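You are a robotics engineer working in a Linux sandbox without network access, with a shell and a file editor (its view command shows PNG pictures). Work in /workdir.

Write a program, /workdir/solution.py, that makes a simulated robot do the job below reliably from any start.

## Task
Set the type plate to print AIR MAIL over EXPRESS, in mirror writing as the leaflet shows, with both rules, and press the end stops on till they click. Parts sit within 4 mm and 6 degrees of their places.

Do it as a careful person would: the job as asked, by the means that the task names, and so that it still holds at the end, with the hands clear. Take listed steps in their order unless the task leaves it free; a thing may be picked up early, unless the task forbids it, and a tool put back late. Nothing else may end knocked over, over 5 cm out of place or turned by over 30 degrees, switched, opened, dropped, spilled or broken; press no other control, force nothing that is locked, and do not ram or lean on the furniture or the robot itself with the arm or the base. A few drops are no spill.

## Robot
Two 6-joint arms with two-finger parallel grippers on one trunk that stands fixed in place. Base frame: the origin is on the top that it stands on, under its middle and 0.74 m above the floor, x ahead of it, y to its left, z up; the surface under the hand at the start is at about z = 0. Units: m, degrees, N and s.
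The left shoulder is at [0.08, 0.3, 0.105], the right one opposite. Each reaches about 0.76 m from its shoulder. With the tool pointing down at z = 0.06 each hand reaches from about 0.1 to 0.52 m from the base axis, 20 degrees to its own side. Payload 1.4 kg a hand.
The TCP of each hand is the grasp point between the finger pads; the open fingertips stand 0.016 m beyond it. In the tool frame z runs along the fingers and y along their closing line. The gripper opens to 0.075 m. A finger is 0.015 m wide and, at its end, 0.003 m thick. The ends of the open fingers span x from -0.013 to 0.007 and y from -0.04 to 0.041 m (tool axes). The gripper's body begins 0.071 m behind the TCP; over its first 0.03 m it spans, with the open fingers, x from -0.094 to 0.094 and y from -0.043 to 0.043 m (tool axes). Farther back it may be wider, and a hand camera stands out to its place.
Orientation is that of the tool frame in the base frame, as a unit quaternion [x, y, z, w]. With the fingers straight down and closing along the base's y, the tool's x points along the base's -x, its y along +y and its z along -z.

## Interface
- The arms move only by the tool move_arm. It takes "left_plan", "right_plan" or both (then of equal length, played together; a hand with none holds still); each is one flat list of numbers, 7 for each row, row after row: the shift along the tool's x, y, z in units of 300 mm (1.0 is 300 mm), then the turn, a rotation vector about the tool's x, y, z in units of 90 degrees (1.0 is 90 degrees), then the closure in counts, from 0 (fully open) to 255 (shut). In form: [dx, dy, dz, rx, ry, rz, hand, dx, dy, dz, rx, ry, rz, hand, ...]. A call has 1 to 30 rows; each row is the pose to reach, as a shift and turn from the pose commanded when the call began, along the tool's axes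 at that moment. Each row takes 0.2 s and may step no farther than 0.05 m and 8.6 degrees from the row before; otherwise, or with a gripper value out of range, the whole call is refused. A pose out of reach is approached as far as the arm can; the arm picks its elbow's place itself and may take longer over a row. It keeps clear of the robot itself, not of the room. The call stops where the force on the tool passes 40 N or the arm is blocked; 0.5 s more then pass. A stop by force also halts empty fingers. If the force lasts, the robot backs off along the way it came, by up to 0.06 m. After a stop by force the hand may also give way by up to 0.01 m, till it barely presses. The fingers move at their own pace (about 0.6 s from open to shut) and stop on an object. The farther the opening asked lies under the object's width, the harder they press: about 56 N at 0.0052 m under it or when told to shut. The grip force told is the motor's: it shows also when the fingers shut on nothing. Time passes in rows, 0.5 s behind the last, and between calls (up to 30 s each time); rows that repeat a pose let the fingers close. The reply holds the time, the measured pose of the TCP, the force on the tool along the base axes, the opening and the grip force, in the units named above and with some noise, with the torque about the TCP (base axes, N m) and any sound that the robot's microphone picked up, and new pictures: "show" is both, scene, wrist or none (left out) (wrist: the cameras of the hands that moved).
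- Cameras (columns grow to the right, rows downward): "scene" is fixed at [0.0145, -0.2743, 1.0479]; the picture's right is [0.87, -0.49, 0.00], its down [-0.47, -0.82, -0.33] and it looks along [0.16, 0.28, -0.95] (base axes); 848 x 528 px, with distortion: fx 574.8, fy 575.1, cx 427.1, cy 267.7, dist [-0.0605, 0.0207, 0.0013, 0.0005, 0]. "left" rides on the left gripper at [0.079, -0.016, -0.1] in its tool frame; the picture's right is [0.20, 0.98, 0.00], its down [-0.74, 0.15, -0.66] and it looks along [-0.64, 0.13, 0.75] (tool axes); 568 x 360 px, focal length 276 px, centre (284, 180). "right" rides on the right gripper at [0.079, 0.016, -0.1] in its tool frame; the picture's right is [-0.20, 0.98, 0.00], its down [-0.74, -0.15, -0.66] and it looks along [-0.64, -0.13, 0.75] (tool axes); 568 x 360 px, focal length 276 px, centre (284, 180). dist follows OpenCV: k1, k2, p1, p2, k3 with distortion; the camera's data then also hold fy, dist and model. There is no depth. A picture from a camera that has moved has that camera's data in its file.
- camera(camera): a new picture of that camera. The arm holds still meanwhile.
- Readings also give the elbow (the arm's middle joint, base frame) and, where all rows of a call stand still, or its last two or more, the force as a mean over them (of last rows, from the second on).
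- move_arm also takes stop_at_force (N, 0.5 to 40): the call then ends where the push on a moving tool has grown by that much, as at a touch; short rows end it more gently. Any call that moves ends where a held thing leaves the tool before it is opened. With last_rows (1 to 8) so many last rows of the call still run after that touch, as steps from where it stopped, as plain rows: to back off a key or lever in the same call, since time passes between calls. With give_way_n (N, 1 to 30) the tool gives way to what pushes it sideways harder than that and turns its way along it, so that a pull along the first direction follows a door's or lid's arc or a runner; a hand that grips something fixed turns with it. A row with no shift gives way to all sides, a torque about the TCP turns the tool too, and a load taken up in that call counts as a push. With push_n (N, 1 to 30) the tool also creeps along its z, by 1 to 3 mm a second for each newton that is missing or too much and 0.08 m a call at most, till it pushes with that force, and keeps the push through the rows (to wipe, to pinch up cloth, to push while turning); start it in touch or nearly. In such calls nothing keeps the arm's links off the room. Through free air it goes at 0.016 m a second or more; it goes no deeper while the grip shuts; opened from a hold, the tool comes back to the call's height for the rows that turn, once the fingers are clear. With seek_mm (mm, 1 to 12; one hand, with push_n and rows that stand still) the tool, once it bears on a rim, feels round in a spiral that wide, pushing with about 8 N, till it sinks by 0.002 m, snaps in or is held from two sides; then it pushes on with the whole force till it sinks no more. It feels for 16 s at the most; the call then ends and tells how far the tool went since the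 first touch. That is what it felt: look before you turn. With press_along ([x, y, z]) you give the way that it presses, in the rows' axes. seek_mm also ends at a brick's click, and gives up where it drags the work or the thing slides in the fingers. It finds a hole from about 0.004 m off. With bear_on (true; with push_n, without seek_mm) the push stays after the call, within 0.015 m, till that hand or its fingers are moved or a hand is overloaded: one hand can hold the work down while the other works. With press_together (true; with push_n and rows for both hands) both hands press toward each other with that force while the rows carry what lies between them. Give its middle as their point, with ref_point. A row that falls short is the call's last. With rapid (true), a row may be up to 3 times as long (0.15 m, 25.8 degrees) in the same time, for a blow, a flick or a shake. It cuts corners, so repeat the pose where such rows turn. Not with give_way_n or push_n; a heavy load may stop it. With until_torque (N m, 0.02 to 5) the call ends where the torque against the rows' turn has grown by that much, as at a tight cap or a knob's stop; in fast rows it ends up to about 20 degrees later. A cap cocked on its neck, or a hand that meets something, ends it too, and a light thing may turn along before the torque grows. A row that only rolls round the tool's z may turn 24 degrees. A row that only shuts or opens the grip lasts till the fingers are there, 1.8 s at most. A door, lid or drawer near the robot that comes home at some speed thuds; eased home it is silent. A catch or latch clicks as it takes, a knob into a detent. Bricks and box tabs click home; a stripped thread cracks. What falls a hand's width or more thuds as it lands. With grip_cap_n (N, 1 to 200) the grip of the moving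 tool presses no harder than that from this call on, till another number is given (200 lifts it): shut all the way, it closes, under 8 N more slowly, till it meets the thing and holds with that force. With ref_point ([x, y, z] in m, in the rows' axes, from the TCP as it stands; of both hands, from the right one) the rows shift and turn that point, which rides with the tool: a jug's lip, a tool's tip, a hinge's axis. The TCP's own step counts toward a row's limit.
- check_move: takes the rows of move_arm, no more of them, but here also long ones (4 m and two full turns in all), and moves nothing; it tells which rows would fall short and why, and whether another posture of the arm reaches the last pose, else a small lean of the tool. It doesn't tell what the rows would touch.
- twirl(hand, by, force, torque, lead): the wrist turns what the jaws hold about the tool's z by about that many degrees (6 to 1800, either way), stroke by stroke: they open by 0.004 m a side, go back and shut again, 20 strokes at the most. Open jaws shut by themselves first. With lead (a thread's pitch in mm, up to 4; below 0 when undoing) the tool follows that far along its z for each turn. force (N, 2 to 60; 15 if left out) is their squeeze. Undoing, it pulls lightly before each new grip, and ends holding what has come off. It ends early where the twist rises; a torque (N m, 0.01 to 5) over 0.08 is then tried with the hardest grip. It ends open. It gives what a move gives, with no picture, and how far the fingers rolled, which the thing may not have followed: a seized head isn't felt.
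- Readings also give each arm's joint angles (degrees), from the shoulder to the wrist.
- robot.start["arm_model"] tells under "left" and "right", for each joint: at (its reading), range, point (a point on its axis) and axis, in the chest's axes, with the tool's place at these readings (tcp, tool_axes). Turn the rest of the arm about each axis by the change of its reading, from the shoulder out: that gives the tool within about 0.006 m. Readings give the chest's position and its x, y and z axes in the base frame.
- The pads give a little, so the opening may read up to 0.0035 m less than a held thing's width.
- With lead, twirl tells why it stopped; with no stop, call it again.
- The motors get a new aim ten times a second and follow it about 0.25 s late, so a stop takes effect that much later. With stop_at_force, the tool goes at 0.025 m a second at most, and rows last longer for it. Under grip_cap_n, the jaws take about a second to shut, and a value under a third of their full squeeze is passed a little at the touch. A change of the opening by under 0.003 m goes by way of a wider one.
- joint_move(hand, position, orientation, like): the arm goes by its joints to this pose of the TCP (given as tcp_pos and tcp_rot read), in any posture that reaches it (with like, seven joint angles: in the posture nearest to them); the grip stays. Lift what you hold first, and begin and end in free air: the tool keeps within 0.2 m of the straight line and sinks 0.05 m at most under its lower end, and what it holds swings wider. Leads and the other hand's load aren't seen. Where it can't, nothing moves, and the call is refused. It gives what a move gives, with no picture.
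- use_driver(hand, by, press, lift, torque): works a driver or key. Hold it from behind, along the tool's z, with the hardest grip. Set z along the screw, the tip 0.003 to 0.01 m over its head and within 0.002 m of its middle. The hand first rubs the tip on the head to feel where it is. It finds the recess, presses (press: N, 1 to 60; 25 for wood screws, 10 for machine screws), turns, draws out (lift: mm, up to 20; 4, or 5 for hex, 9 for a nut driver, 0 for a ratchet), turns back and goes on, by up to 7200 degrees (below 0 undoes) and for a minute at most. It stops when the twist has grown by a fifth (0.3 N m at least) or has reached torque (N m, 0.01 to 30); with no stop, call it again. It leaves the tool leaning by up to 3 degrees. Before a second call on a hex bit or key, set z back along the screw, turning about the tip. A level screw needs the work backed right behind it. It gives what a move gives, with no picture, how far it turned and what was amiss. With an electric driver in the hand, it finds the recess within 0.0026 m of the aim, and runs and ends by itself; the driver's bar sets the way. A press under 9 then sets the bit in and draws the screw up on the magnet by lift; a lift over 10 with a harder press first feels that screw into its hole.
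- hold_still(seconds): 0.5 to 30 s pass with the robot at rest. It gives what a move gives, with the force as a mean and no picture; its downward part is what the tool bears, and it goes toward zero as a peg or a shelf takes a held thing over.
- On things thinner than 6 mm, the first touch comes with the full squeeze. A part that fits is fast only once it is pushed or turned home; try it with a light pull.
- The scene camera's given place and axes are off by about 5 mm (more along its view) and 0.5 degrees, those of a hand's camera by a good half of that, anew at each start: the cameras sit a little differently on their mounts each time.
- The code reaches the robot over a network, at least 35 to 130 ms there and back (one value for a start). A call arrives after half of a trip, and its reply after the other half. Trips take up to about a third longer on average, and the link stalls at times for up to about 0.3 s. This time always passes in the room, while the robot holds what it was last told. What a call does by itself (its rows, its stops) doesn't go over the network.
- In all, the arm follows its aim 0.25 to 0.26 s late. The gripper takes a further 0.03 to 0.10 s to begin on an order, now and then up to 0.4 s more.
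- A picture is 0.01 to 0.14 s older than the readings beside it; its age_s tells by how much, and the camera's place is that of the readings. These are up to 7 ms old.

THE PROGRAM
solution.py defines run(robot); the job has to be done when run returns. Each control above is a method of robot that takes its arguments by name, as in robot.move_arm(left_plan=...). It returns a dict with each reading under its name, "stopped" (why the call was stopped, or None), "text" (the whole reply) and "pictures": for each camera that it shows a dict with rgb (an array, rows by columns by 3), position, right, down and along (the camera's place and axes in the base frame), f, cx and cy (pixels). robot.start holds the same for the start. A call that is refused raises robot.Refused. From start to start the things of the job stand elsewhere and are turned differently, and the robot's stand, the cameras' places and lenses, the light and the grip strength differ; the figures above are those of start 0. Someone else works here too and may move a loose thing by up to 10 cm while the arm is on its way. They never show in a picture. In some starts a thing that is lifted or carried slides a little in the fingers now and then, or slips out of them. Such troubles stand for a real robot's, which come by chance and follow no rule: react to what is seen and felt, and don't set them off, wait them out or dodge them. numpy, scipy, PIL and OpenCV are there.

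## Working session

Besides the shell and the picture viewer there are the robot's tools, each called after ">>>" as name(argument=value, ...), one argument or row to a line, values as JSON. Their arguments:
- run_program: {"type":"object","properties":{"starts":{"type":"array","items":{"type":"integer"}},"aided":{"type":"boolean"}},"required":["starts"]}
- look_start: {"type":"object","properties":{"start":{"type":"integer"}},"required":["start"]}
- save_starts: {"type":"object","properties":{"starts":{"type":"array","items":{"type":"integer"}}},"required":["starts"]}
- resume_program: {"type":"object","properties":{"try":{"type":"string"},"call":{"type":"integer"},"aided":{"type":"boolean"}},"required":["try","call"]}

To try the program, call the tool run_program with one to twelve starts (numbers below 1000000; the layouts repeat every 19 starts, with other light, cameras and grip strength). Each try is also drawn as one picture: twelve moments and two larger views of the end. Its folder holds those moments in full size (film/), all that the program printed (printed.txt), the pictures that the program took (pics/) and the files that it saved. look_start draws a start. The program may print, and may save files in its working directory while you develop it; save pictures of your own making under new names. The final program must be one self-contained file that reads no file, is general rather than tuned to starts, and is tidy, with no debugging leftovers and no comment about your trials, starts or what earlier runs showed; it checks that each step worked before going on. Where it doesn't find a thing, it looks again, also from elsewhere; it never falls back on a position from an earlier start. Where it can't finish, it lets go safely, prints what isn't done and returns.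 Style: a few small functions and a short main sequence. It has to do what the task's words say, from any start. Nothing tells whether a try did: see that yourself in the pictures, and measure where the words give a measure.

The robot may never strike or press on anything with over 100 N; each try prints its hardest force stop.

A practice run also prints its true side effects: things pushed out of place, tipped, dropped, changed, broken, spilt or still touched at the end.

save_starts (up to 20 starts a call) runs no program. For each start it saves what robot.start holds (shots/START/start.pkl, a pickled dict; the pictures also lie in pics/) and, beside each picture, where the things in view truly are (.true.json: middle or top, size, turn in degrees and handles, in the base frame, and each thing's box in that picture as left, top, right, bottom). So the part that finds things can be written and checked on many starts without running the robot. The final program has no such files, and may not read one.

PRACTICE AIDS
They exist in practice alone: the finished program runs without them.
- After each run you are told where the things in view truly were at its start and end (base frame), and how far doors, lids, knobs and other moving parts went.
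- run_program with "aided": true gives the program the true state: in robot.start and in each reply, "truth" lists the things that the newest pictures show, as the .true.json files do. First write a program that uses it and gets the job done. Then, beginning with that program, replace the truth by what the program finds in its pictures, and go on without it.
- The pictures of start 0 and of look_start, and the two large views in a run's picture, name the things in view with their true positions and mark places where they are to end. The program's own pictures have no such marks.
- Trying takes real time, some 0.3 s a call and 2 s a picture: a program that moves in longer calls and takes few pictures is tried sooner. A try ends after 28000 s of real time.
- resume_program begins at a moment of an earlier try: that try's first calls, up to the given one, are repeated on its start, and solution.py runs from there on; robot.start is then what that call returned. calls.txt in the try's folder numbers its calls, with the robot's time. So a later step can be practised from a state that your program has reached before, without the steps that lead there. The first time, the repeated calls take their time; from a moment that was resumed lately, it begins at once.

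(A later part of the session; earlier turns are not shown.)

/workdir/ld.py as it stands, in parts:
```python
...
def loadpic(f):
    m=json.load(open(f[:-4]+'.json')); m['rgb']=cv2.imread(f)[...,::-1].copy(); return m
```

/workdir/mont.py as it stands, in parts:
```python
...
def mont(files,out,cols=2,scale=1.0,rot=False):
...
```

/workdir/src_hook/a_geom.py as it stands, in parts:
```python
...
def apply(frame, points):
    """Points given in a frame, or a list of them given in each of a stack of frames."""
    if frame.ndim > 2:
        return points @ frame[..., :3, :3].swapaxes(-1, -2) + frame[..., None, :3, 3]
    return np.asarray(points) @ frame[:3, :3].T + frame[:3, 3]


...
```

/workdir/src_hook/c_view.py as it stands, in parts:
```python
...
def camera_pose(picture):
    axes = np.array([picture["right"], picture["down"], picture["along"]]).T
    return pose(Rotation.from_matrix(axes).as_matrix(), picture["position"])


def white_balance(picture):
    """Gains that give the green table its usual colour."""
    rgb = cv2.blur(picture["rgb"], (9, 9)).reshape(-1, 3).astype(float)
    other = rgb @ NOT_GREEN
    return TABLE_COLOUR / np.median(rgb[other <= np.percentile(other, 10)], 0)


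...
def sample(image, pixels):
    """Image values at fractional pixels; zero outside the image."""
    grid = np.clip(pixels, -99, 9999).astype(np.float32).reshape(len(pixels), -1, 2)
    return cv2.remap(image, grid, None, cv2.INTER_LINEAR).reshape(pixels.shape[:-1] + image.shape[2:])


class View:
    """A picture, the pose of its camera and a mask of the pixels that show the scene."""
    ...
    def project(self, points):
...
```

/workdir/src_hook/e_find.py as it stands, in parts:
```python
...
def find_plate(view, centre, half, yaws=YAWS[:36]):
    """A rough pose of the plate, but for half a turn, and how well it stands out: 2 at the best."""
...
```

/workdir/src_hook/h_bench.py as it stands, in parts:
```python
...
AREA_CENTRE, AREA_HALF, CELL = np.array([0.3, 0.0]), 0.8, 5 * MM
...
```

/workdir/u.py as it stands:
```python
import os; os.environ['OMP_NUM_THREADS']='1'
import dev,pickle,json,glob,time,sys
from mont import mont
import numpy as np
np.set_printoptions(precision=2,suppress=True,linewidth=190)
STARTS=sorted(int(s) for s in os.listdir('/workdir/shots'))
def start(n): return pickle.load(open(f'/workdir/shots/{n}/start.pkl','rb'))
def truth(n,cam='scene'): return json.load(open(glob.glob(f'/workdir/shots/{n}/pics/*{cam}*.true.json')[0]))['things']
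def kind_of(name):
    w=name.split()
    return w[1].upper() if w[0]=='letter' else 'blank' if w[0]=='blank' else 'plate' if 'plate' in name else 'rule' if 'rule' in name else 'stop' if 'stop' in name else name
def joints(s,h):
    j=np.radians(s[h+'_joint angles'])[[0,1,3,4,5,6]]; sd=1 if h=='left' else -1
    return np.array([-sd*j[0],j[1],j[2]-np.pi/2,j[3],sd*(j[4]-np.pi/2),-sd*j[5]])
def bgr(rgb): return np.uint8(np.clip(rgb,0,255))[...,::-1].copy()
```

>>> run_program(
  starts=[200,201,202,203,204,205,206,207,208,209],
)

```text
start 200: the program ran to its end; ended at 969 s after 548 calls; force stops 0; side effects: none; picture: runs/051_start200/film.png
truly, at the start (base frame, m): type plate middle [0.31, 0.0, 0.011], turned -90.0 degrees; letter a type block middle [0.185, 0.054, 0.012], turned 163.0 degrees; letter i type block middle [0.284, 0.175, 0.012], turned 96.0 degrees; letter r type block middle [0.261, -0.17, 0.012], turned 156.0 degrees; blank type block middle [0.463, -0.349, 0.01], turned 77.0 degrees; letter m type block middle [0.151, 0.199, 0.012], turned -174.0 degrees; letter i type block middle [0.112, 0.112, 0.012], turned -2.0 degrees; letter l type block middle [0.425, 0.158, 0.012], turned 109.0 degrees; letter e type block middle [0.152, -0.127, 0.012], turned -88.0 degrees; letter x type block middle [0.418, 0.215, 0.012], turned -53.0 degrees; letter p type block middle [0.161, -0.224, 0.012], turned 117.0 degrees; letter r type block middle [0.251, 0.232, 0.012], turned 144.0 degrees; letter e type block middle [0.457, 0.068, 0.012], turned 128.0 degrees; letter s type block middle [0.165, -0.3, 0.012], turned -60.0 degrees; letter s type block middle [0.508, -0.157, 0.012], turned -75.0 degrees; type rule middle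 [0.397, 0.317, 0.012], turned 2.0 degrees
truly, at the end (base frame, m): type plate middle [0.31, 0.0, 0.011], turned -90.0 degrees; letter a type block middle [0.336, -0.082, 0.021], turned -90.0 degrees; letter i type block middle [0.336, -0.062, 0.021], turned 90.0 degrees; letter r type block middle [0.336, -0.042, 0.021], turned -90.0 degrees; blank type block middle [0.336, -0.022, 0.019], turned 90.0 degrees; letter m type block middle [0.336, -0.002, 0.021], turned -90.0 degrees; letter a type block middle [0.336, 0.018, 0.021], turned -90.0 degrees; letter i type block middle [0.336, 0.038, 0.021], turned 90.0 degrees; letter l type block middle [0.336, 0.058, 0.021], turned -90.0 degrees; letter e type block middle [0.284, -0.072, 0.021], turned -90.0 degrees; letter x type block middle [0.284, -0.052, 0.021], turned -90.0 degrees; letter p type block middle [0.284, -0.032, 0.021], turned -90.0 degrees; letter r type block middle [0.284, -0.012, 0.021], turned -90.0 degrees; letter e type block middle [0.284, 0.008, 0.021], turned -90.0 degrees; letter s type block middle [0.284, 0.048, 0.021], turned -90.0 degrees; letter s type block middle [0.284, 0.028, 0.021], turned 90.0 degrees
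Setback: the part is not the one expected.
The plate is set.

start 201: the program ran to its end; ended at 2292 s after 924 calls; force stops 0; side effects: none; picture: runs/051_start201/film.png
truly, at the start (base frame, m): type plate middle [0.431, -0.205, 0.011], turned -45.0 degrees; letter a type block middle [0.547, -0.308, 0.012], turned 6.0 degrees; letter i type block middle [0.31, -0.285, 0.012], turned 112.0 degrees; letter r type block middle [0.504, 0.02, 0.012], turned 153.0 degrees; blank type block middle [0.646, -0.107, 0.01], turned -73.0 degrees; letter m type block middle [0.16, -0.184, 0.012], turned -41.0 degrees; letter a type block middle [0.193, 0.023, 0.012], turned 92.0 degrees; letter i type block middle [0.362, -0.315, 0.012], turned -161.0 degrees; letter l type block middle [0.423, -0.035, 0.012], turned -65.0 degrees; letter e type block middle [0.614, -0.322, 0.012], turned 99.0 degrees; letter x type block middle [0.142, 0.08, 0.012], turned -98.0 degrees; letter p type block middle [0.622, -0.204, 0.012], turned -143.0 degrees; letter r type block middle [0.236, -0.005, 0.012], turned 119.0 degrees; letter e type block middle [0.263, -0.08, 0.012], turned -31.0 degrees; letter s type block middle [0.643, -0.389, 0.012], turned 99.0 degrees; letter s type block middle [0.488, -0.089, 0.012], turned 20.0 degrees
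truly, at the end (base frame, m): type plate middle [0.431, -0.205, 0.011], turned -45.0 degrees; letter a type block middle [0.508, -0.245, 0.021], turned -45.0 degrees; letter i type block middle [0.423, -0.16, 0.021], turned 135.0 degrees; letter r type block middle [0.421, -0.232, 0.021], turned -45.0 degrees; blank type block middle [0.466, -0.202, 0.019], turned 135.0 degrees; letter m type block middle [0.451, -0.189, 0.021], turned -45.0 degrees; letter a type block middle [0.437, -0.174, 0.021], turned -45.0 degrees; letter i type block middle [0.494, -0.231, 0.021], turned 135.0 degrees; letter l type block middle [0.409, -0.146, 0.021], turned -45.0 degrees; letter e type block middle [0.407, -0.218, 0.021], turned -45.0 degrees; letter x type block middle [0.45, -0.26, 0.021], turned 135.0 degrees; letter p type block middle [0.436, -0.246, 0.021], turned -45.0 degrees; letter r type block middle [0.48, -0.217, 0.021], turned -45.0 degrees; letter e type block middle [0.464, -0.274, 0.021], turned -45.0 degrees; letter s type block middle [0.379, -0.19, 0.021], turned -45.0 degrees; letter s type block middle [0.394, -0.204, 0.021], turned -45.0 degrees
Setback: the part is not the one expected.
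Setback: the part is not the one expected.
Setback: the part is not where it was.
Setback: the hand does not get to the part.
Setback: the hand does not get to the part.
Setback: the part has slid in the fingers.
The plate is set.

start 202: the program ran to its end; ended at 1021 s after 549 calls; force stops 0; side effects: none; picture: runs/051_start202/film.png
truly, at the start (base frame, m): type plate middle [0.36, 0.05, 0.011], turned -90.0 degrees; letter a type block middle [0.351, 0.235, 0.012], turned 118.0 degrees; letter i type block middle [0.453, -0.251, 0.012], turned 5.0 degrees; letter r type block middle [0.345, 0.324, 0.012], turned 159.0 degrees; blank type block middle [0.335, -0.333, 0.01], turned 5.0 degrees; letter m type block middle [0.226, 0.038, 0.012], turned 39.0 degrees; letter a type block middle [0.284, 0.285, 0.012], turned 72.0 degrees; letter i type block middle [0.282, 0.237, 0.012], turned -172.0 degrees; letter l type block middle [0.481, 0.014, 0.012], turned -4.0 degrees; letter e type block middle [0.366, -0.255, 0.012], turned -108.0 degrees; letter x type block middle [0.498, 0.116, 0.012], turned 24.0 degrees; letter p type block middle [0.48, -0.113, 0.012], turned -147.0 degrees; letter r type block middle [0.437, 0.381, 0.012], turned 16.0 degrees; letter e type block middle [0.457, 0.212, 0.012], turned -142.0 degrees; letter s type block middle [0.574, -0.098, 0.012], turned -75.0 degrees; letter s type block middle [0.112, -0.153, 0.012], turned -148.0 degrees
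truly, at the end (base frame, m): type plate middle [0.36, 0.05, 0.011], turned -90.0 degrees; letter a type block middle [0.386, 0.068, 0.021], turned -90.0 degrees; letter i type block middle [0.386, -0.012, 0.021], turned 90.0 degrees; letter r type block middle [0.334, 0.038, 0.021], turned -90.0 degrees; blank type block middle [0.386, 0.028, 0.019], turned 90.0 degrees; letter m type block middle [0.386, 0.048, 0.021], turned -90.0 degrees; letter a type block middle [0.386, -0.032, 0.021], turned -90.0 degrees; letter i type block middle [0.386, 0.088, 0.021], turned 90.0 degrees; letter l type block middle [0.386, 0.108, 0.021], turned -90.0 degrees; letter e type block middle [0.334, -0.022, 0.021], turned -90.0 degrees; letter x type block middle [0.334, -0.002, 0.021], turned -90.0 degrees; letter p type block middle [0.334, 0.018, 0.021], turned -90.0 degrees; letter r type block middle [0.386, 0.008, 0.021], turned -90.0 degrees; letter e type block middle [0.334, 0.058, 0.021], turned -90.0 degrees; letter s type block middle [0.334, 0.098, 0.021], turned -90.0 degrees; letter s type block middle [0.334, 0.078, 0.021], turned -90.0 degrees
Setback: the way is blocked.
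Setback: the part is not the one expected.
Setback: the hand does not get to the part.
The plate is set.

start 203: the program ran to its end; ended at 952 s after 536 calls; force stops 0; side effects: none; picture: runs/051_start203/film.png
truly, at the start (base frame, m): type plate middle [0.389, -0.12, 0.011], turned 178.0 degrees; letter a type block middle [0.299, 0.066, 0.012], turned -50.0 degrees; letter i type block middle [0.172, -0.405, 0.012], turned -143.0 degrees; letter r type block middle [0.352, 0.051, 0.012], turned 15.0 degrees; blank type block middle [0.268, -0.563, 0.01], turned 80.0 degrees; letter m type block middle [0.525, 0.017, 0.012], turned -55.0 degrees; letter a type block middle [0.236, -0.16, 0.012], turned 67.0 degrees; letter i type block middle [0.154, -0.045, 0.012], turned -80.0 degrees; letter e type block middle [0.57, -0.378, 0.012], turned 54.0 degrees; letter x type block middle [0.559, 0.119, 0.012], turned -63.0 degrees; letter p type block middle [0.53, -0.489, 0.012], turned -141.0 degrees; letter e type block middle [0.562, -0.141, 0.012], turned 74.0 degrees; letter s type block middle [0.34, -0.488, 0.012], turned 127.0 degrees; letter s type block middle [0.298, -0.377, 0.012], turned -137.0 degrees; type rule middle [0.445, 0.109, 0.012], turned -60.0 degrees; type rule middle [0.44, -0.421, 0.012], turned 180.0 degrees
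truly, at the end (base frame, m): type plate middle [0.421, -0.179, 0.011], turned -174.0 degrees; letter a type block middle [0.342, -0.214, 0.021], turned -174.0 degrees; letter i type block middle [0.461, -0.201, 0.021], turned -174.0 degrees; letter r type block middle [0.381, -0.21, 0.021], turned -174.0 degrees; blank type block middle [0.401, -0.208, 0.019], turned -174.0 degrees; letter m type block middle [0.421, -0.205, 0.021], turned -174.0 degrees; letter a type block middle [0.441, -0.203, 0.021], turned -174.0 degrees; letter i type block middle [0.361, -0.212, 0.021], turned -174.0 degrees; letter l type block middle [0.481, -0.199, 0.021], turned -174.0 degrees; letter e type block middle [0.426, -0.153, 0.021], turned -174.0 degrees; letter x type block middle [0.366, -0.159, 0.021], turned 6.0 degrees; letter p type block middle [0.386, -0.157, 0.021], turned -174.0 degrees; letter r type block middle [0.406, -0.155, 0.021], turned -174.0 degrees; letter e type block middle [0.346, -0.161, 0.021], turned -174.0 degrees; letter s type block middle [0.445, -0.15, 0.021], turned -174.0 degrees; letter s type block middle [0.465, -0.149, 0.021], turned -174.0 degrees
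The plate is set.

start 204: the program ran to its end; ended at 875 s after 512 calls; force stops 0; side effects: none; picture: runs/051_start204/film.png
truly, at the start (base frame, m): type plate middle [0.431, -0.205, 0.011], turned -45.0 degrees; letter a type block middle [0.181, 0.06, 0.012], turned -79.0 degrees; letter i type block middle [0.491, -0.092, 0.012], turned -167.0 degrees; letter r type block middle [0.326, -0.33, 0.012], turned 43.0 degrees; blank type block middle [0.666, -0.178, 0.01], turned -58.0 degrees; letter m type block middle [0.254, -0.266, 0.012], turned 127.0 degrees; letter a type block middle [0.16, -0.089, 0.012], turned 42.0 degrees; letter i type block middle [0.553, -0.126, 0.012], turned 120.0 degrees; letter l type block middle [0.353, -0.062, 0.012], turned -41.0 degrees; letter e type block middle [0.542, -0.308, 0.012], turned 41.0 degrees; letter x type block middle [0.296, 0.075, 0.012], turned -111.0 degrees; letter p type block middle [0.6, -0.171, 0.012], turned -139.0 degrees; letter r type block middle [0.196, -0.019, 0.012], turned 23.0 degrees; letter e type block middle [0.336, 0.028, 0.012], turned 10.0 degrees; letter s type block middle [0.652, -0.473, 0.012], turned 57.0 degrees; letter s type block middle [0.532, -0.029, 0.012], turned 115.0 degrees
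truly, at the end (base frame, m): type plate middle [0.431, -0.205, 0.011], turned -45.0 degrees; letter a type block middle [0.437, -0.174, 0.021], turned -45.0 degrees; letter i type block middle [0.494, -0.231, 0.021], turned 135.0 degrees; letter r type block middle [0.479, -0.217, 0.021], turned -45.0 degrees; blank type block middle [0.465, -0.202, 0.019], turned 135.0 degrees; letter m type block middle [0.451, -0.188, 0.021], turned -45.0 degrees; letter a type block middle [0.508, -0.244, 0.021], turned -45.0 degrees; letter i type block middle [0.423, -0.16, 0.021], turned -45.0 degrees; letter l type block middle [0.408, -0.146, 0.021], turned -45.0 degrees; letter e type block middle [0.407, -0.218, 0.021], turned -45.0 degrees; letter x type block middle [0.45, -0.261, 0.021], turned 135.0 degrees; letter p type block middle [0.436, -0.246, 0.021], turned -45.0 degrees; letter r type block middle [0.422, -0.232, 0.021], turned -45.0 degrees; letter e type block middle [0.464, -0.274, 0.021], turned -45.0 degrees; letter s type block middle [0.379, -0.19, 0.021], turned -45.0 degrees; letter s type block middle [0.393, -0.204, 0.021], turned -45.0 degrees
Setback: the part is not the one expected.
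The plate is set.

start 205: the program ran to its end; ended at 829 s after 483 calls; force stops 0; side effects: none; picture: runs/051_start205/film.png
truly, at the start (base frame, m): type plate middle [0.36, -0.25, 0.011], turned -90.0 degrees; letter a type block middle [0.479, 0.052, 0.012], turned -162.0 degrees; letter i type block middle [0.528, -0.612, 0.012], turned 79.0 degrees; letter r type block middle [0.379, 0.118, 0.012], turned 132.0 degrees; blank type block middle [0.231, -0.628, 0.01], turned 129.0 degrees; letter m type block middle [0.361, 0.065, 0.012], turned -121.0 degrees; letter a type block middle [0.308, 0.039, 0.012], turned -136.0 degrees; letter i type block middle [0.429, 0.022, 0.012], turned 132.0 degrees; letter l type block middle [0.49, -0.112, 0.012], turned 2.0 degrees; letter e type block middle [0.218, -0.513, 0.012], turned -10.0 degrees; letter x type block middle [0.178, -0.259, 0.012], turned -108.0 degrees; letter p type block middle [0.286, -0.531, 0.012], turned 139.0 degrees; letter r type block middle [0.234, 0.081, 0.012], turned -38.0 degrees; letter e type block middle [0.486, -0.214, 0.012], turned -102.0 degrees; letter s type block middle [0.536, -0.342, 0.012], turned 86.0 degrees; letter s type block middle [0.299, -0.432, 0.012], turned 61.0 degrees
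truly, at the end (base frame, m): type plate middle [0.36, -0.25, 0.011], turned -90.0 degrees; letter a type block middle [0.386, -0.232, 0.021], turned -90.0 degrees; letter i type block middle [0.386, -0.212, 0.021], turned 90.0 degrees; letter r type block middle [0.334, -0.262, 0.021], turned -90.0 degrees; blank type block middle [0.386, -0.272, 0.019], turned 90.0 degrees; letter m type block middle [0.386, -0.252, 0.021], turned -90.0 degrees; letter a type block middle [0.386, -0.332, 0.021], turned -90.0 degrees; letter i type block middle [0.386, -0.312, 0.021], turned -90.0 degrees; letter l type block middle [0.386, -0.192, 0.021], turned -90.0 degrees; letter e type block middle [0.334, -0.322, 0.021], turned -90.0 degrees; letter x type block middle [0.334, -0.302, 0.021], turned 90.0 degrees; letter p type block middle [0.334, -0.282, 0.021], turned -90.0 degrees; letter r type block middle [0.386, -0.292, 0.021], turned -90.0 degrees; letter e type block middle [0.334, -0.242, 0.021], turned -90.0 degrees; letter s type block middle [0.334, -0.202, 0.021], turned 90.0 degrees; letter s type block middle [0.334, -0.222, 0.021], turned -90.0 degrees
Setback: the part is not the one expected.
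The plate is set.

start 206: the program ran to its end; ended at 252 s after 124 calls; force stops 0; side effects: none; picture: runs/051_start206/film.png
truly, at the start (base frame, m): type plate middle [0.49, 0.032, 0.011], turned 91.0 degrees; letter a type block middle [0.206, 0.236, 0.012], turned -17.0 degrees; letter i type block middle [0.455, 0.239, 0.012], turned 77.0 degrees; letter r type block middle [0.153, 0.02, 0.012], turned 70.0 degrees; blank type block middle [0.811, -0.113, 0.01], turned 24.0 degrees; letter m type block middle [0.31, -0.005, 0.012], turned 78.0 degrees; letter a type block middle [0.078, 0.15, 0.012], turned 82.0 degrees; letter i type block middle [0.255, -0.174, 0.012], turned 149.0 degrees; letter l type block middle [0.201, 0.09, 0.012], turned 147.0 degrees; letter e type block middle [0.368, 0.077, 0.012], turned 161.0 degrees; letter x type block middle [0.476, 0.184, 0.012], turned -173.0 degrees; letter p type block middle [0.655, 0.223, 0.012], turned -165.0 degrees; letter r type block middle [0.132, 0.172, 0.012], turned -152.0 degrees; letter e type block middle [0.269, 0.043, 0.012], turned 105.0 degrees; letter s type block middle [0.705, 0.012, 0.012], turned -3.0 degrees; letter s type block middle [0.592, -0.215, 0.012], turned -141.0 degrees
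truly, at the end (base frame, m): type plate middle [0.49, 0.032, 0.011], turned 91.0 degrees; letter a type block middle [0.463, 0.114, 0.021], turned 91.0 degrees; letter i type block middle [0.455, 0.239, 0.012], turned 77.0 degrees; letter r type block middle [0.463, 0.074, 0.021], turned 91.0 degrees; blank type block middle [0.811, -0.113, 0.01], turned 24.0 degrees; letter m type block middle [0.31, -0.005, 0.012], turned 78.0 degrees; letter a type block middle [0.078, 0.15, 0.012], turned 82.0 degrees; letter i type block middle [0.463, 0.094, 0.021], turned 91.0 degrees; letter l type block middle [0.201, 0.09, 0.012], turned 147.0 degrees; letter e type block middle [0.368, 0.077, 0.012], turned 161.0 degrees; letter x type block middle [0.476, 0.184, 0.012], turned -173.0 degrees; letter p type block middle [0.655, 0.223, 0.012], turned -165.0 degrees; letter r type block middle [0.132, 0.172, 0.012], turned -152.0 degrees; letter e type block middle [0.269, 0.043, 0.012], turned 105.0 degrees; letter s type block middle [0.705, 0.012, 0.012], turned -3.0 degrees; letter s type block middle [0.592, -0.215, 0.012], turned -141.0 degrees
Setback: the part is out of reach.
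Setback: the part is out of reach.
Setback: the part is out of reach.
Setback: the part is out of reach.
Setback: the part is out of reach.
Setback: the part is out of reach.
Setback: the part is out of reach.
Setback: the part is out of reach.
Setback: the part is out of reach.
Setback: the part is out of reach.
Setback: the part is out of reach.
Setback: the part is out of reach.
Setback: the part is out of reach.
Setback: the part is out of reach.
Setback: the part is out of reach.
Setback: the part is out of reach.
Setback: the part is out of reach.
Setback: the part is out of reach.
Setback: the part is out of reach.
Setback: the part is out of reach.
Setback: the part is out of reach.
Setback: the part is out of reach.
Setback: the part is out of reach.
Setback: the part is out of reach.
Not set: blank, M, A, I, L, E, X, P, R, E, S, S, rule, rule, stop, stop

start 207: the program ran to its end; ended at 907 s after 507 calls; force stops 0; side effects: none; picture: runs/051_start207/film.png
truly, at the start (base frame, m): type plate middle [0.253, -0.096, 0.011], turned 88.0 degrees; letter a type block middle [0.334, 0.333, 0.012], turned 98.0 degrees; letter i type block middle [0.22, -0.447, 0.012], turned -27.0 degrees; letter r type block middle [0.473, 0.246, 0.012], turned -83.0 degrees; blank type block middle [0.469, -0.271, 0.01], turned 36.0 degrees; letter m type block middle [0.5, 0.198, 0.012], turned -164.0 degrees; letter a type block middle [0.473, -0.09, 0.012], turned -59.0 degrees; letter i type block middle [0.303, 0.065, 0.012], turned 63.0 degrees; letter l type block middle [0.572, 0.205, 0.012], turned 49.0 degrees; letter e type block middle [0.443, -0.168, 0.012], turned 2.0 degrees; letter x type block middle [0.179, 0.169,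 0.012], turned 152.0 degrees; letter p type block middle [0.336, -0.376, 0.012], turned -118.0 degrees; letter r type block middle [0.544, -0.049, 0.012], turned -145.0 degrees; letter e type block middle [0.445, 0.112, 0.012], turned -127.0 degrees; letter s type block middle [0.481, -0.045, 0.012], turned 86.0 degrees; letter s type block middle [0.159, -0.258, 0.012], turned 55.0 degrees
truly, at the end (base frame, m): type plate middle [0.253, -0.096, 0.011], turned 88.0 degrees; letter a type block middle [0.23, -0.013, 0.021], turned 88.0 degrees; letter i type block middle [0.226, -0.133, 0.021], turned 88.0 degrees; letter r type block middle [0.228, -0.053, 0.021], turned 88.0 degrees; blank type block middle [0.228, -0.073, 0.019], turned 88.0 degrees; letter m type block middle [0.227, -0.093, 0.021], turned 88.0 degrees; letter a type block middle [0.227, -0.113, 0.021], turned 88.0 degrees; letter i type block middle [0.229, -0.033, 0.021], turned 88.0 degrees; letter l type block middle [0.225, -0.153, 0.021], turned 88.0 degrees; letter e type block middle [0.282, -0.025, 0.021], turned 88.0 degrees; letter x type block middle [0.281, -0.044, 0.021], turned 88.0 degrees; letter p type block middle [0.28, -0.064, 0.021], turned 88.0 degrees; letter r type block middle [0.279, -0.084, 0.021], turned 88.0 degrees; letter e type block middle [0.279, -0.104, 0.021], turned 88.0 degrees; letter s type block middle [0.278, -0.124, 0.021], turned 88.0 degrees; letter s type block middle [0.278, -0.144, 0.021], turned 88.0 degrees
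Setback: the part is not the one expected.
Setback: the part has slid in the fingers.
The plate is set.

start 208: the program ran to its end; ended at 1471 s after 734 calls; force stops 0; side effects: none; picture: runs/051_start208/film.png
truly, at the start (base frame, m): type plate middle [0.431, -0.205, 0.011], turned -45.0 degrees; letter a type block middle [0.2, -0.062, 0.012], turned 98.0 degrees; letter i type block middle [0.305, -0.29, 0.012], turned -84.0 degrees; letter r type block middle [0.259, -0.244, 0.012], turned -164.0 degrees; blank type block middle [0.559, -0.411, 0.01], turned 173.0 degrees; letter m type block middle [0.549, -0.115, 0.012], turned 145.0 degrees; letter a type block middle [0.334, 0.025, 0.012], turned -60.0 degrees; letter i type block middle [0.455, 0.051, 0.012], turned -33.0 degrees; letter l type block middle [0.424, -0.004, 0.012], turned -112.0 degrees; letter e type block middle [0.259, -0.324, 0.012], turned -31.0 degrees; letter x type block middle [0.593, -0.192, 0.012], turned -18.0 degrees; letter p type block middle [0.647, -0.3, 0.012], turned 112.0 degrees; letter r type block middle [0.326, 0.146, 0.012], turned -1.0 degrees; letter e type block middle [0.09, -0.003, 0.012], turned 27.0 degrees; letter s type block middle [0.73, -0.257, 0.012], turned -148.0 degrees; letter s type block middle [0.552, -0.319, 0.012], turned 47.0 degrees
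truly, at the end (base frame, m): type plate middle [0.431, -0.205, 0.011], turned -45.0 degrees; letter a type block middle [0.508, -0.245, 0.021], turned -45.0 degrees; letter i type block middle [0.494, -0.231, 0.021], turned 135.0 degrees; letter r type block middle [0.422, -0.232, 0.021], turned -45.0 degrees; blank type block middle [0.466, -0.203, 0.019], turned 135.0 degrees; letter m type block middle [0.452, -0.188, 0.021], turned -45.0 degrees; letter a type block middle [0.437, -0.174, 0.021], turned -45.0 degrees; letter i type block middle [0.423, -0.16, 0.021], turned -45.0 degrees; letter l type block middle [0.409, -0.146, 0.021], turned -45.0 degrees; letter e type block middle [0.464, -0.274, 0.021], turned -45.0 degrees; letter x type block middle [0.45, -0.26, 0.021], turned -45.0 degrees; letter p type block middle [0.436, -0.246, 0.021], turned -45.0 degrees; letter r type block middle [0.48, -0.216, 0.021], turned -45.0 degrees; letter e type block middle [0.407, -0.218, 0.021], turned -45.0 degrees; letter s type block middle [0.379, -0.19, 0.021], turned 135.0 degrees; letter s type block middle [0.394, -0.204, 0.021], turned -45.0 degrees
Setback: the part is not the one expected.
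Setback: the part has moved.
Setback: the part has moved.
Setback: the part has moved.
Setback: the part is not the one expected.
Setback: the part is not the one expected.
Setback: the part is not the one expected.
Setback: the way is blocked.
Setback: the way is blocked.
Setback: the part is not the one expected.
Setback: the hand does not get to the part.
Setback: the part has moved.
Setback: the way is blocked.
The plate is set.

start 209: the program ran to its end; ended at 706 s after 403 calls; force stops 0; side effects: none; picture: runs/051_start209/film.png
truly, at the start (base frame, m): type plate middle [0.31, 0.0, 0.011], turned -90.0 degrees; letter a type block middle [0.433, 0.103, 0.012], turned -48.0 degrees; letter i type block middle [0.332, -0.412, 0.012], turned 22.0 degrees; letter r type block middle [0.269, 0.234, 0.012], turned -133.0 degrees; blank type block middle [0.427, -0.328, 0.01], turned 73.0 degrees; letter m type block middle [0.19, 0.047, 0.012], turned 34.0 degrees; letter a type block middle [0.419, 0.274, 0.012], turned -14.0 degrees; letter i type block middle [0.467, 0.351, 0.012], turned -58.0 degrees; letter l type block middle [0.232, 0.163, 0.012], turned -139.0 degrees; letter e type block middle [0.382, -0.359, 0.012], turned -10.0 degrees; letter x type block middle [0.453, 0.017, 0.012], turned 150.0 degrees; letter p type block middle [0.173, -0.117, 0.012], turned 129.0 degrees; letter r type block middle [0.255, 0.359, 0.012], turned -62.0 degrees; letter e type block middle [0.501, -0.072, 0.012], turned 25.0 degrees; letter s type block middle [0.225, -0.23, 0.012], turned 123.0 degrees; letter s type block middle [0.397, -0.23, 0.012], turned 25.0 degrees
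truly, at the end (base frame, m): type plate middle [0.31, 0.0, 0.011], turned -90.0 degrees; letter a type block middle [0.336, -0.082, 0.021], turned -90.0 degrees; letter i type block middle [0.336, 0.038, 0.021], turned 90.0 degrees; letter r type block middle [0.284, -0.012, 0.021], turned -90.0 degrees; blank type block middle [0.336, -0.022, 0.019], turned 90.0 degrees; letter m type block middle [0.336, -0.002, 0.021], turned -90.0 degrees; letter a type block middle [0.336, 0.018, 0.021], turned -90.0 degrees; letter i type block middle [0.336, -0.062, 0.021], turned -90.0 degrees; letter l type block middle [0.336, 0.058, 0.021], turned -90.0 degrees; letter e type block middle [0.284, -0.072, 0.021], turned -90.0 degrees; letter x type block middle [0.284, -0.052, 0.021], turned 90.0 degrees; letter p type block middle [0.284, -0.032, 0.021], turned -90.0 degrees; letter r type block middle [0.336, -0.042, 0.021], turned -90.0 degrees; letter e type block middle [0.284, 0.008, 0.021], turned -90.0 degrees; letter s type block middle [0.284, 0.048, 0.021], turned -90.0 degrees; letter s type block middle [0.284, 0.028, 0.021], turned 90.0 degrees
The plate is set.
```

```bash
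cd /workdir && ls runs/051_start201 runs/051_start201/film && ls runs/051_start201/pics | tail -5 && cat fin.py && cat show.py && cat ld.py
```

```text
runs/051_start201:
calls.txt
film
film.png
pics
printed.txt
solution.py

runs/051_start201/film:
00_0s.png
01_64s.png
02_171s.png
03_311s.png
04_600s.png
05_743s.png
06_1122s.png
07_1385s.png
08_1668s.png
09_1924s.png
10_2186s.png
11_2292s.png
982_right.png
985_right.json
985_right.png
990_scene.json
990_scene.png
from show import *
ims=[]
for pat in sys.argv[1:]:
  for d in sorted(glob.glob(f'runs/{pat}*')):
    P=sorted(glob.glob(d+'/pics/*.png'),key=lambda p:int(p.split('/')[-1].split('_')[0])); W=[p for p in P if 'scene' not in p][-1]; S=[p for p in P if 'scene' in p][-1]
    a=cv2.imread(W)[:260,40:530]; m=json.load(open(S[:-4]+'.json')); m['rgb']=cv2.imread(S)[...,::-1]
    v=View(m,camera_pose(m)); F=[e['plate'] for e in LOG(d.split('/')[-1]) if e.get('plate') is not None][-1] if os.path.exists(d+'/log.pkl') else flat_pose(.33,-.02,-np.pi/2)
    g=np.stack(np.meshgrid(np.linspace(-.14,.14,300),np.linspace(.12,-.12,260),[.025]),-1)[:,:,0]
    b=bgr(sample(np.float32(m['rgb']),v.project(apply(F,g)))*1.2)
    im=np.hstack([bgr(a[...,::-1]*1.25),b]); cv2.putText(im,d.split('/')[-1],(5,15),0,.5,(0,255,255)); ims.append(im)
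mont(ims,'v/m.png',2)
from u import *
import cv2
_B=dev.module('z')
from built import *
import built
built.trace=lambda *a:None
U=np.r_[[1/MM]*3,[1/DEG]*3]
def rdir(n): return glob.glob(f'/workdir/runs/{n}*')[0]
def LOG(n):
    d=rdir(n); f=open(d+'/log.pkl','rb'); L=[]
    while True:
        try: L.append(pickle.load(f))
        except Exception: break
    if isinstance(L[0],list): return L[0]
    idx={}
    for j in sorted(glob.glob(d+'/pics/*.json')):
        if 'true' in j: continue
        m=json.load(open(j))
        if 'position' in m: idx[tuple(np.round(list(m['position'])+list(m['right'])+[m.get('age_s',0)],4))]=j[:-5]+'.png'
    for e in L:
        if e.get('pic'): p=e['pic']; e['file']=idx.get(tuple(np.round(list(p['position'])+list(p['right'])+[p.get('age_s',0)],4)))
    return L
def pic(e):
    if 'rgb' in e['pic']: return e['pic']
    return dict(e['pic'],rgb=cv2.imread(e['file'])[...,::-1])
def vw(e): T=e['tool']; return View(pic(e),T@e['mount'],e['gains']).without([apply(T,b) for b in hand_bodies(e['opening'])],3)
def draw(v,F,E,im,S,reach=2):
    e,n,t,f=find_edges(v,F,E,reach); p=v.project(apply(F,e[:,:3]))
    for a,b,nn,ff in zip(p,t,n,f): cv2.circle(im,tuple(np.round((a+.5)*S-.5).astype(int).tolist()),2 if S>2 else 1,(0,255,0) if ff and abs((a-b)@nn)<.9 else (255,0,255),-1)
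def bench_of(e):
    b=Bench(); b.plate=e['plate']; b.placed=[Part(k,F) for k,F in e['set']]; return b
def platefit(e,v):
    keep=[]; f0=built.fit_edges
    def spy(v,m,*a): keep.append(m(None)); return f0(v,m,*a)
    built.fit_edges=spy; f=bench_of(e).fit_plate(v,e['plate'],IN_SIGHT/[1,1,1,2,2,2]); built.fit_edges=f0
    return f,keep[0]
def ov(e,S=2,crop=None,plate=True,marks=True):
    T=e['tool']; v=vw(e)
    im=cv2.resize(bgr(pic(e)['rgb']*e['gains']*1.2),None,fx=S,fy=S,interpolation=cv2.INTER_CUBIC)
    if marks:
        cs,_=cv2.findContours(np.uint8(cv2.resize(v.clear,None,fx=S,fy=S)<.5),0,1); cv2.drawContours(im,cs,-1,(255,200,0),1)
        F=e['frame'] if 'frame' in e else T@e['H'] if 'H' in e else None
        if F is not None: draw(v,F,SHAPES[e['kind']].edges(apply(inv(F),v.camera[:3,3])),im,S); v=v.without([apply(F,SHAPES[e['kind']].hull)])
        if plate: f,lm=platefit(e,v); draw(v,f.frame,lm,im,S)
    if crop: x0,y0,x1,y1=crop; im=im[int(y0*S):int(y1*S),int(x0*S):int(x1*S)].copy()
    cv2.putText(im,f"{e.get('n','')} {e['tag']}",(5,15),0,.5,(0,255,255),1); return im
if __name__=='__main__':
    L=LOG(sys.argv[1])
    mont([ov(L[abs(int(i))],float(sys.argv[3]),eval(sys.argv[4]),marks=i[0]!='-') for i in sys.argv[5:]],'v/m.png',int(sys.argv[2]))
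from show import *
import io,zlib
def state(run,call):
    f=glob.glob(f'/workdir/runs/{run}*/state_{int(call):04d}*')[0]
    class U(pickle.Unpickler):
        def persistent_load(s,k): return None if k in('robot','None') else getattr(built,k)
    return U(io.BytesIO(zlib.decompress(open(f,'rb').read()))).load()
def mapim(b,m):
    v=View(m,camera_pose(m),white_balance(m)); p=Plan(v,AREA_CENTRE,AREA_HALF,CELL,0.); im=bgr(p.rgb)
    for g,c in ((b.table_room,(0,255,255)),(b.tall_room,(0,0,255))): cv2.drawContours(im,cv2.findContours(np.uint8(g<0),1,1)[0],-1,c,1)
    return im,lambda q: tuple(np.int32((np.asarray(q)[:2]-p.origin)/p.step).tolist())
def upright(im,S=2): return cv2.resize(cv2.rotate(im[::-1].copy(),cv2.ROTATE_90_COUNTERCLOCKWISE),None,fx=S,fy=S)
def loadpic(f):
    m=json.load(open(f[:-4]+'.json')); m['rgb']=cv2.imread(f)[...,::-1].copy(); return m
```

```bash
cd /workdir && cat > fin2.py <<'E'
from ld import *
ims=[]
for pat in sys.argv[1:]:
  for d in sorted(glob.glob(f'runs/{pat}*')):
    P=sorted(glob.glob(d+'/pics/*.png'),key=lambda p:int(p.split('/')[-1].split('_')[0])); W=[p for p in P if 'scene' not in p][-1]; S=[p for p in P if 'scene' in p][-1]
    a=cv2.imread(W)[:260,40:530]; m=loadpic(S)
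    v=View(m,camera_pose(m),white_balance(m)); F=find_plate(v,AREA_CENTRE,.55)[0]
    g=np.stack(np.meshgrid(np.linspace(-.14,.14,300),np.linspace(.12,-.12,260),[.025]),-1)[:,:,0]
    b=bgr(sample(np.float32(m['rgb']),v.project(apply(F,g)))*1.2)
    im=np.hstack([bgr(a[...,::-1]*1.25),b]); cv2.putText(im,d.split('/')[-1],(5,15),0,.5,(0,255,255)); ims.append(im)
mont(ims,'v/m.png',2)
E
python3 fin2.py 051
```

```text
(no output)
```

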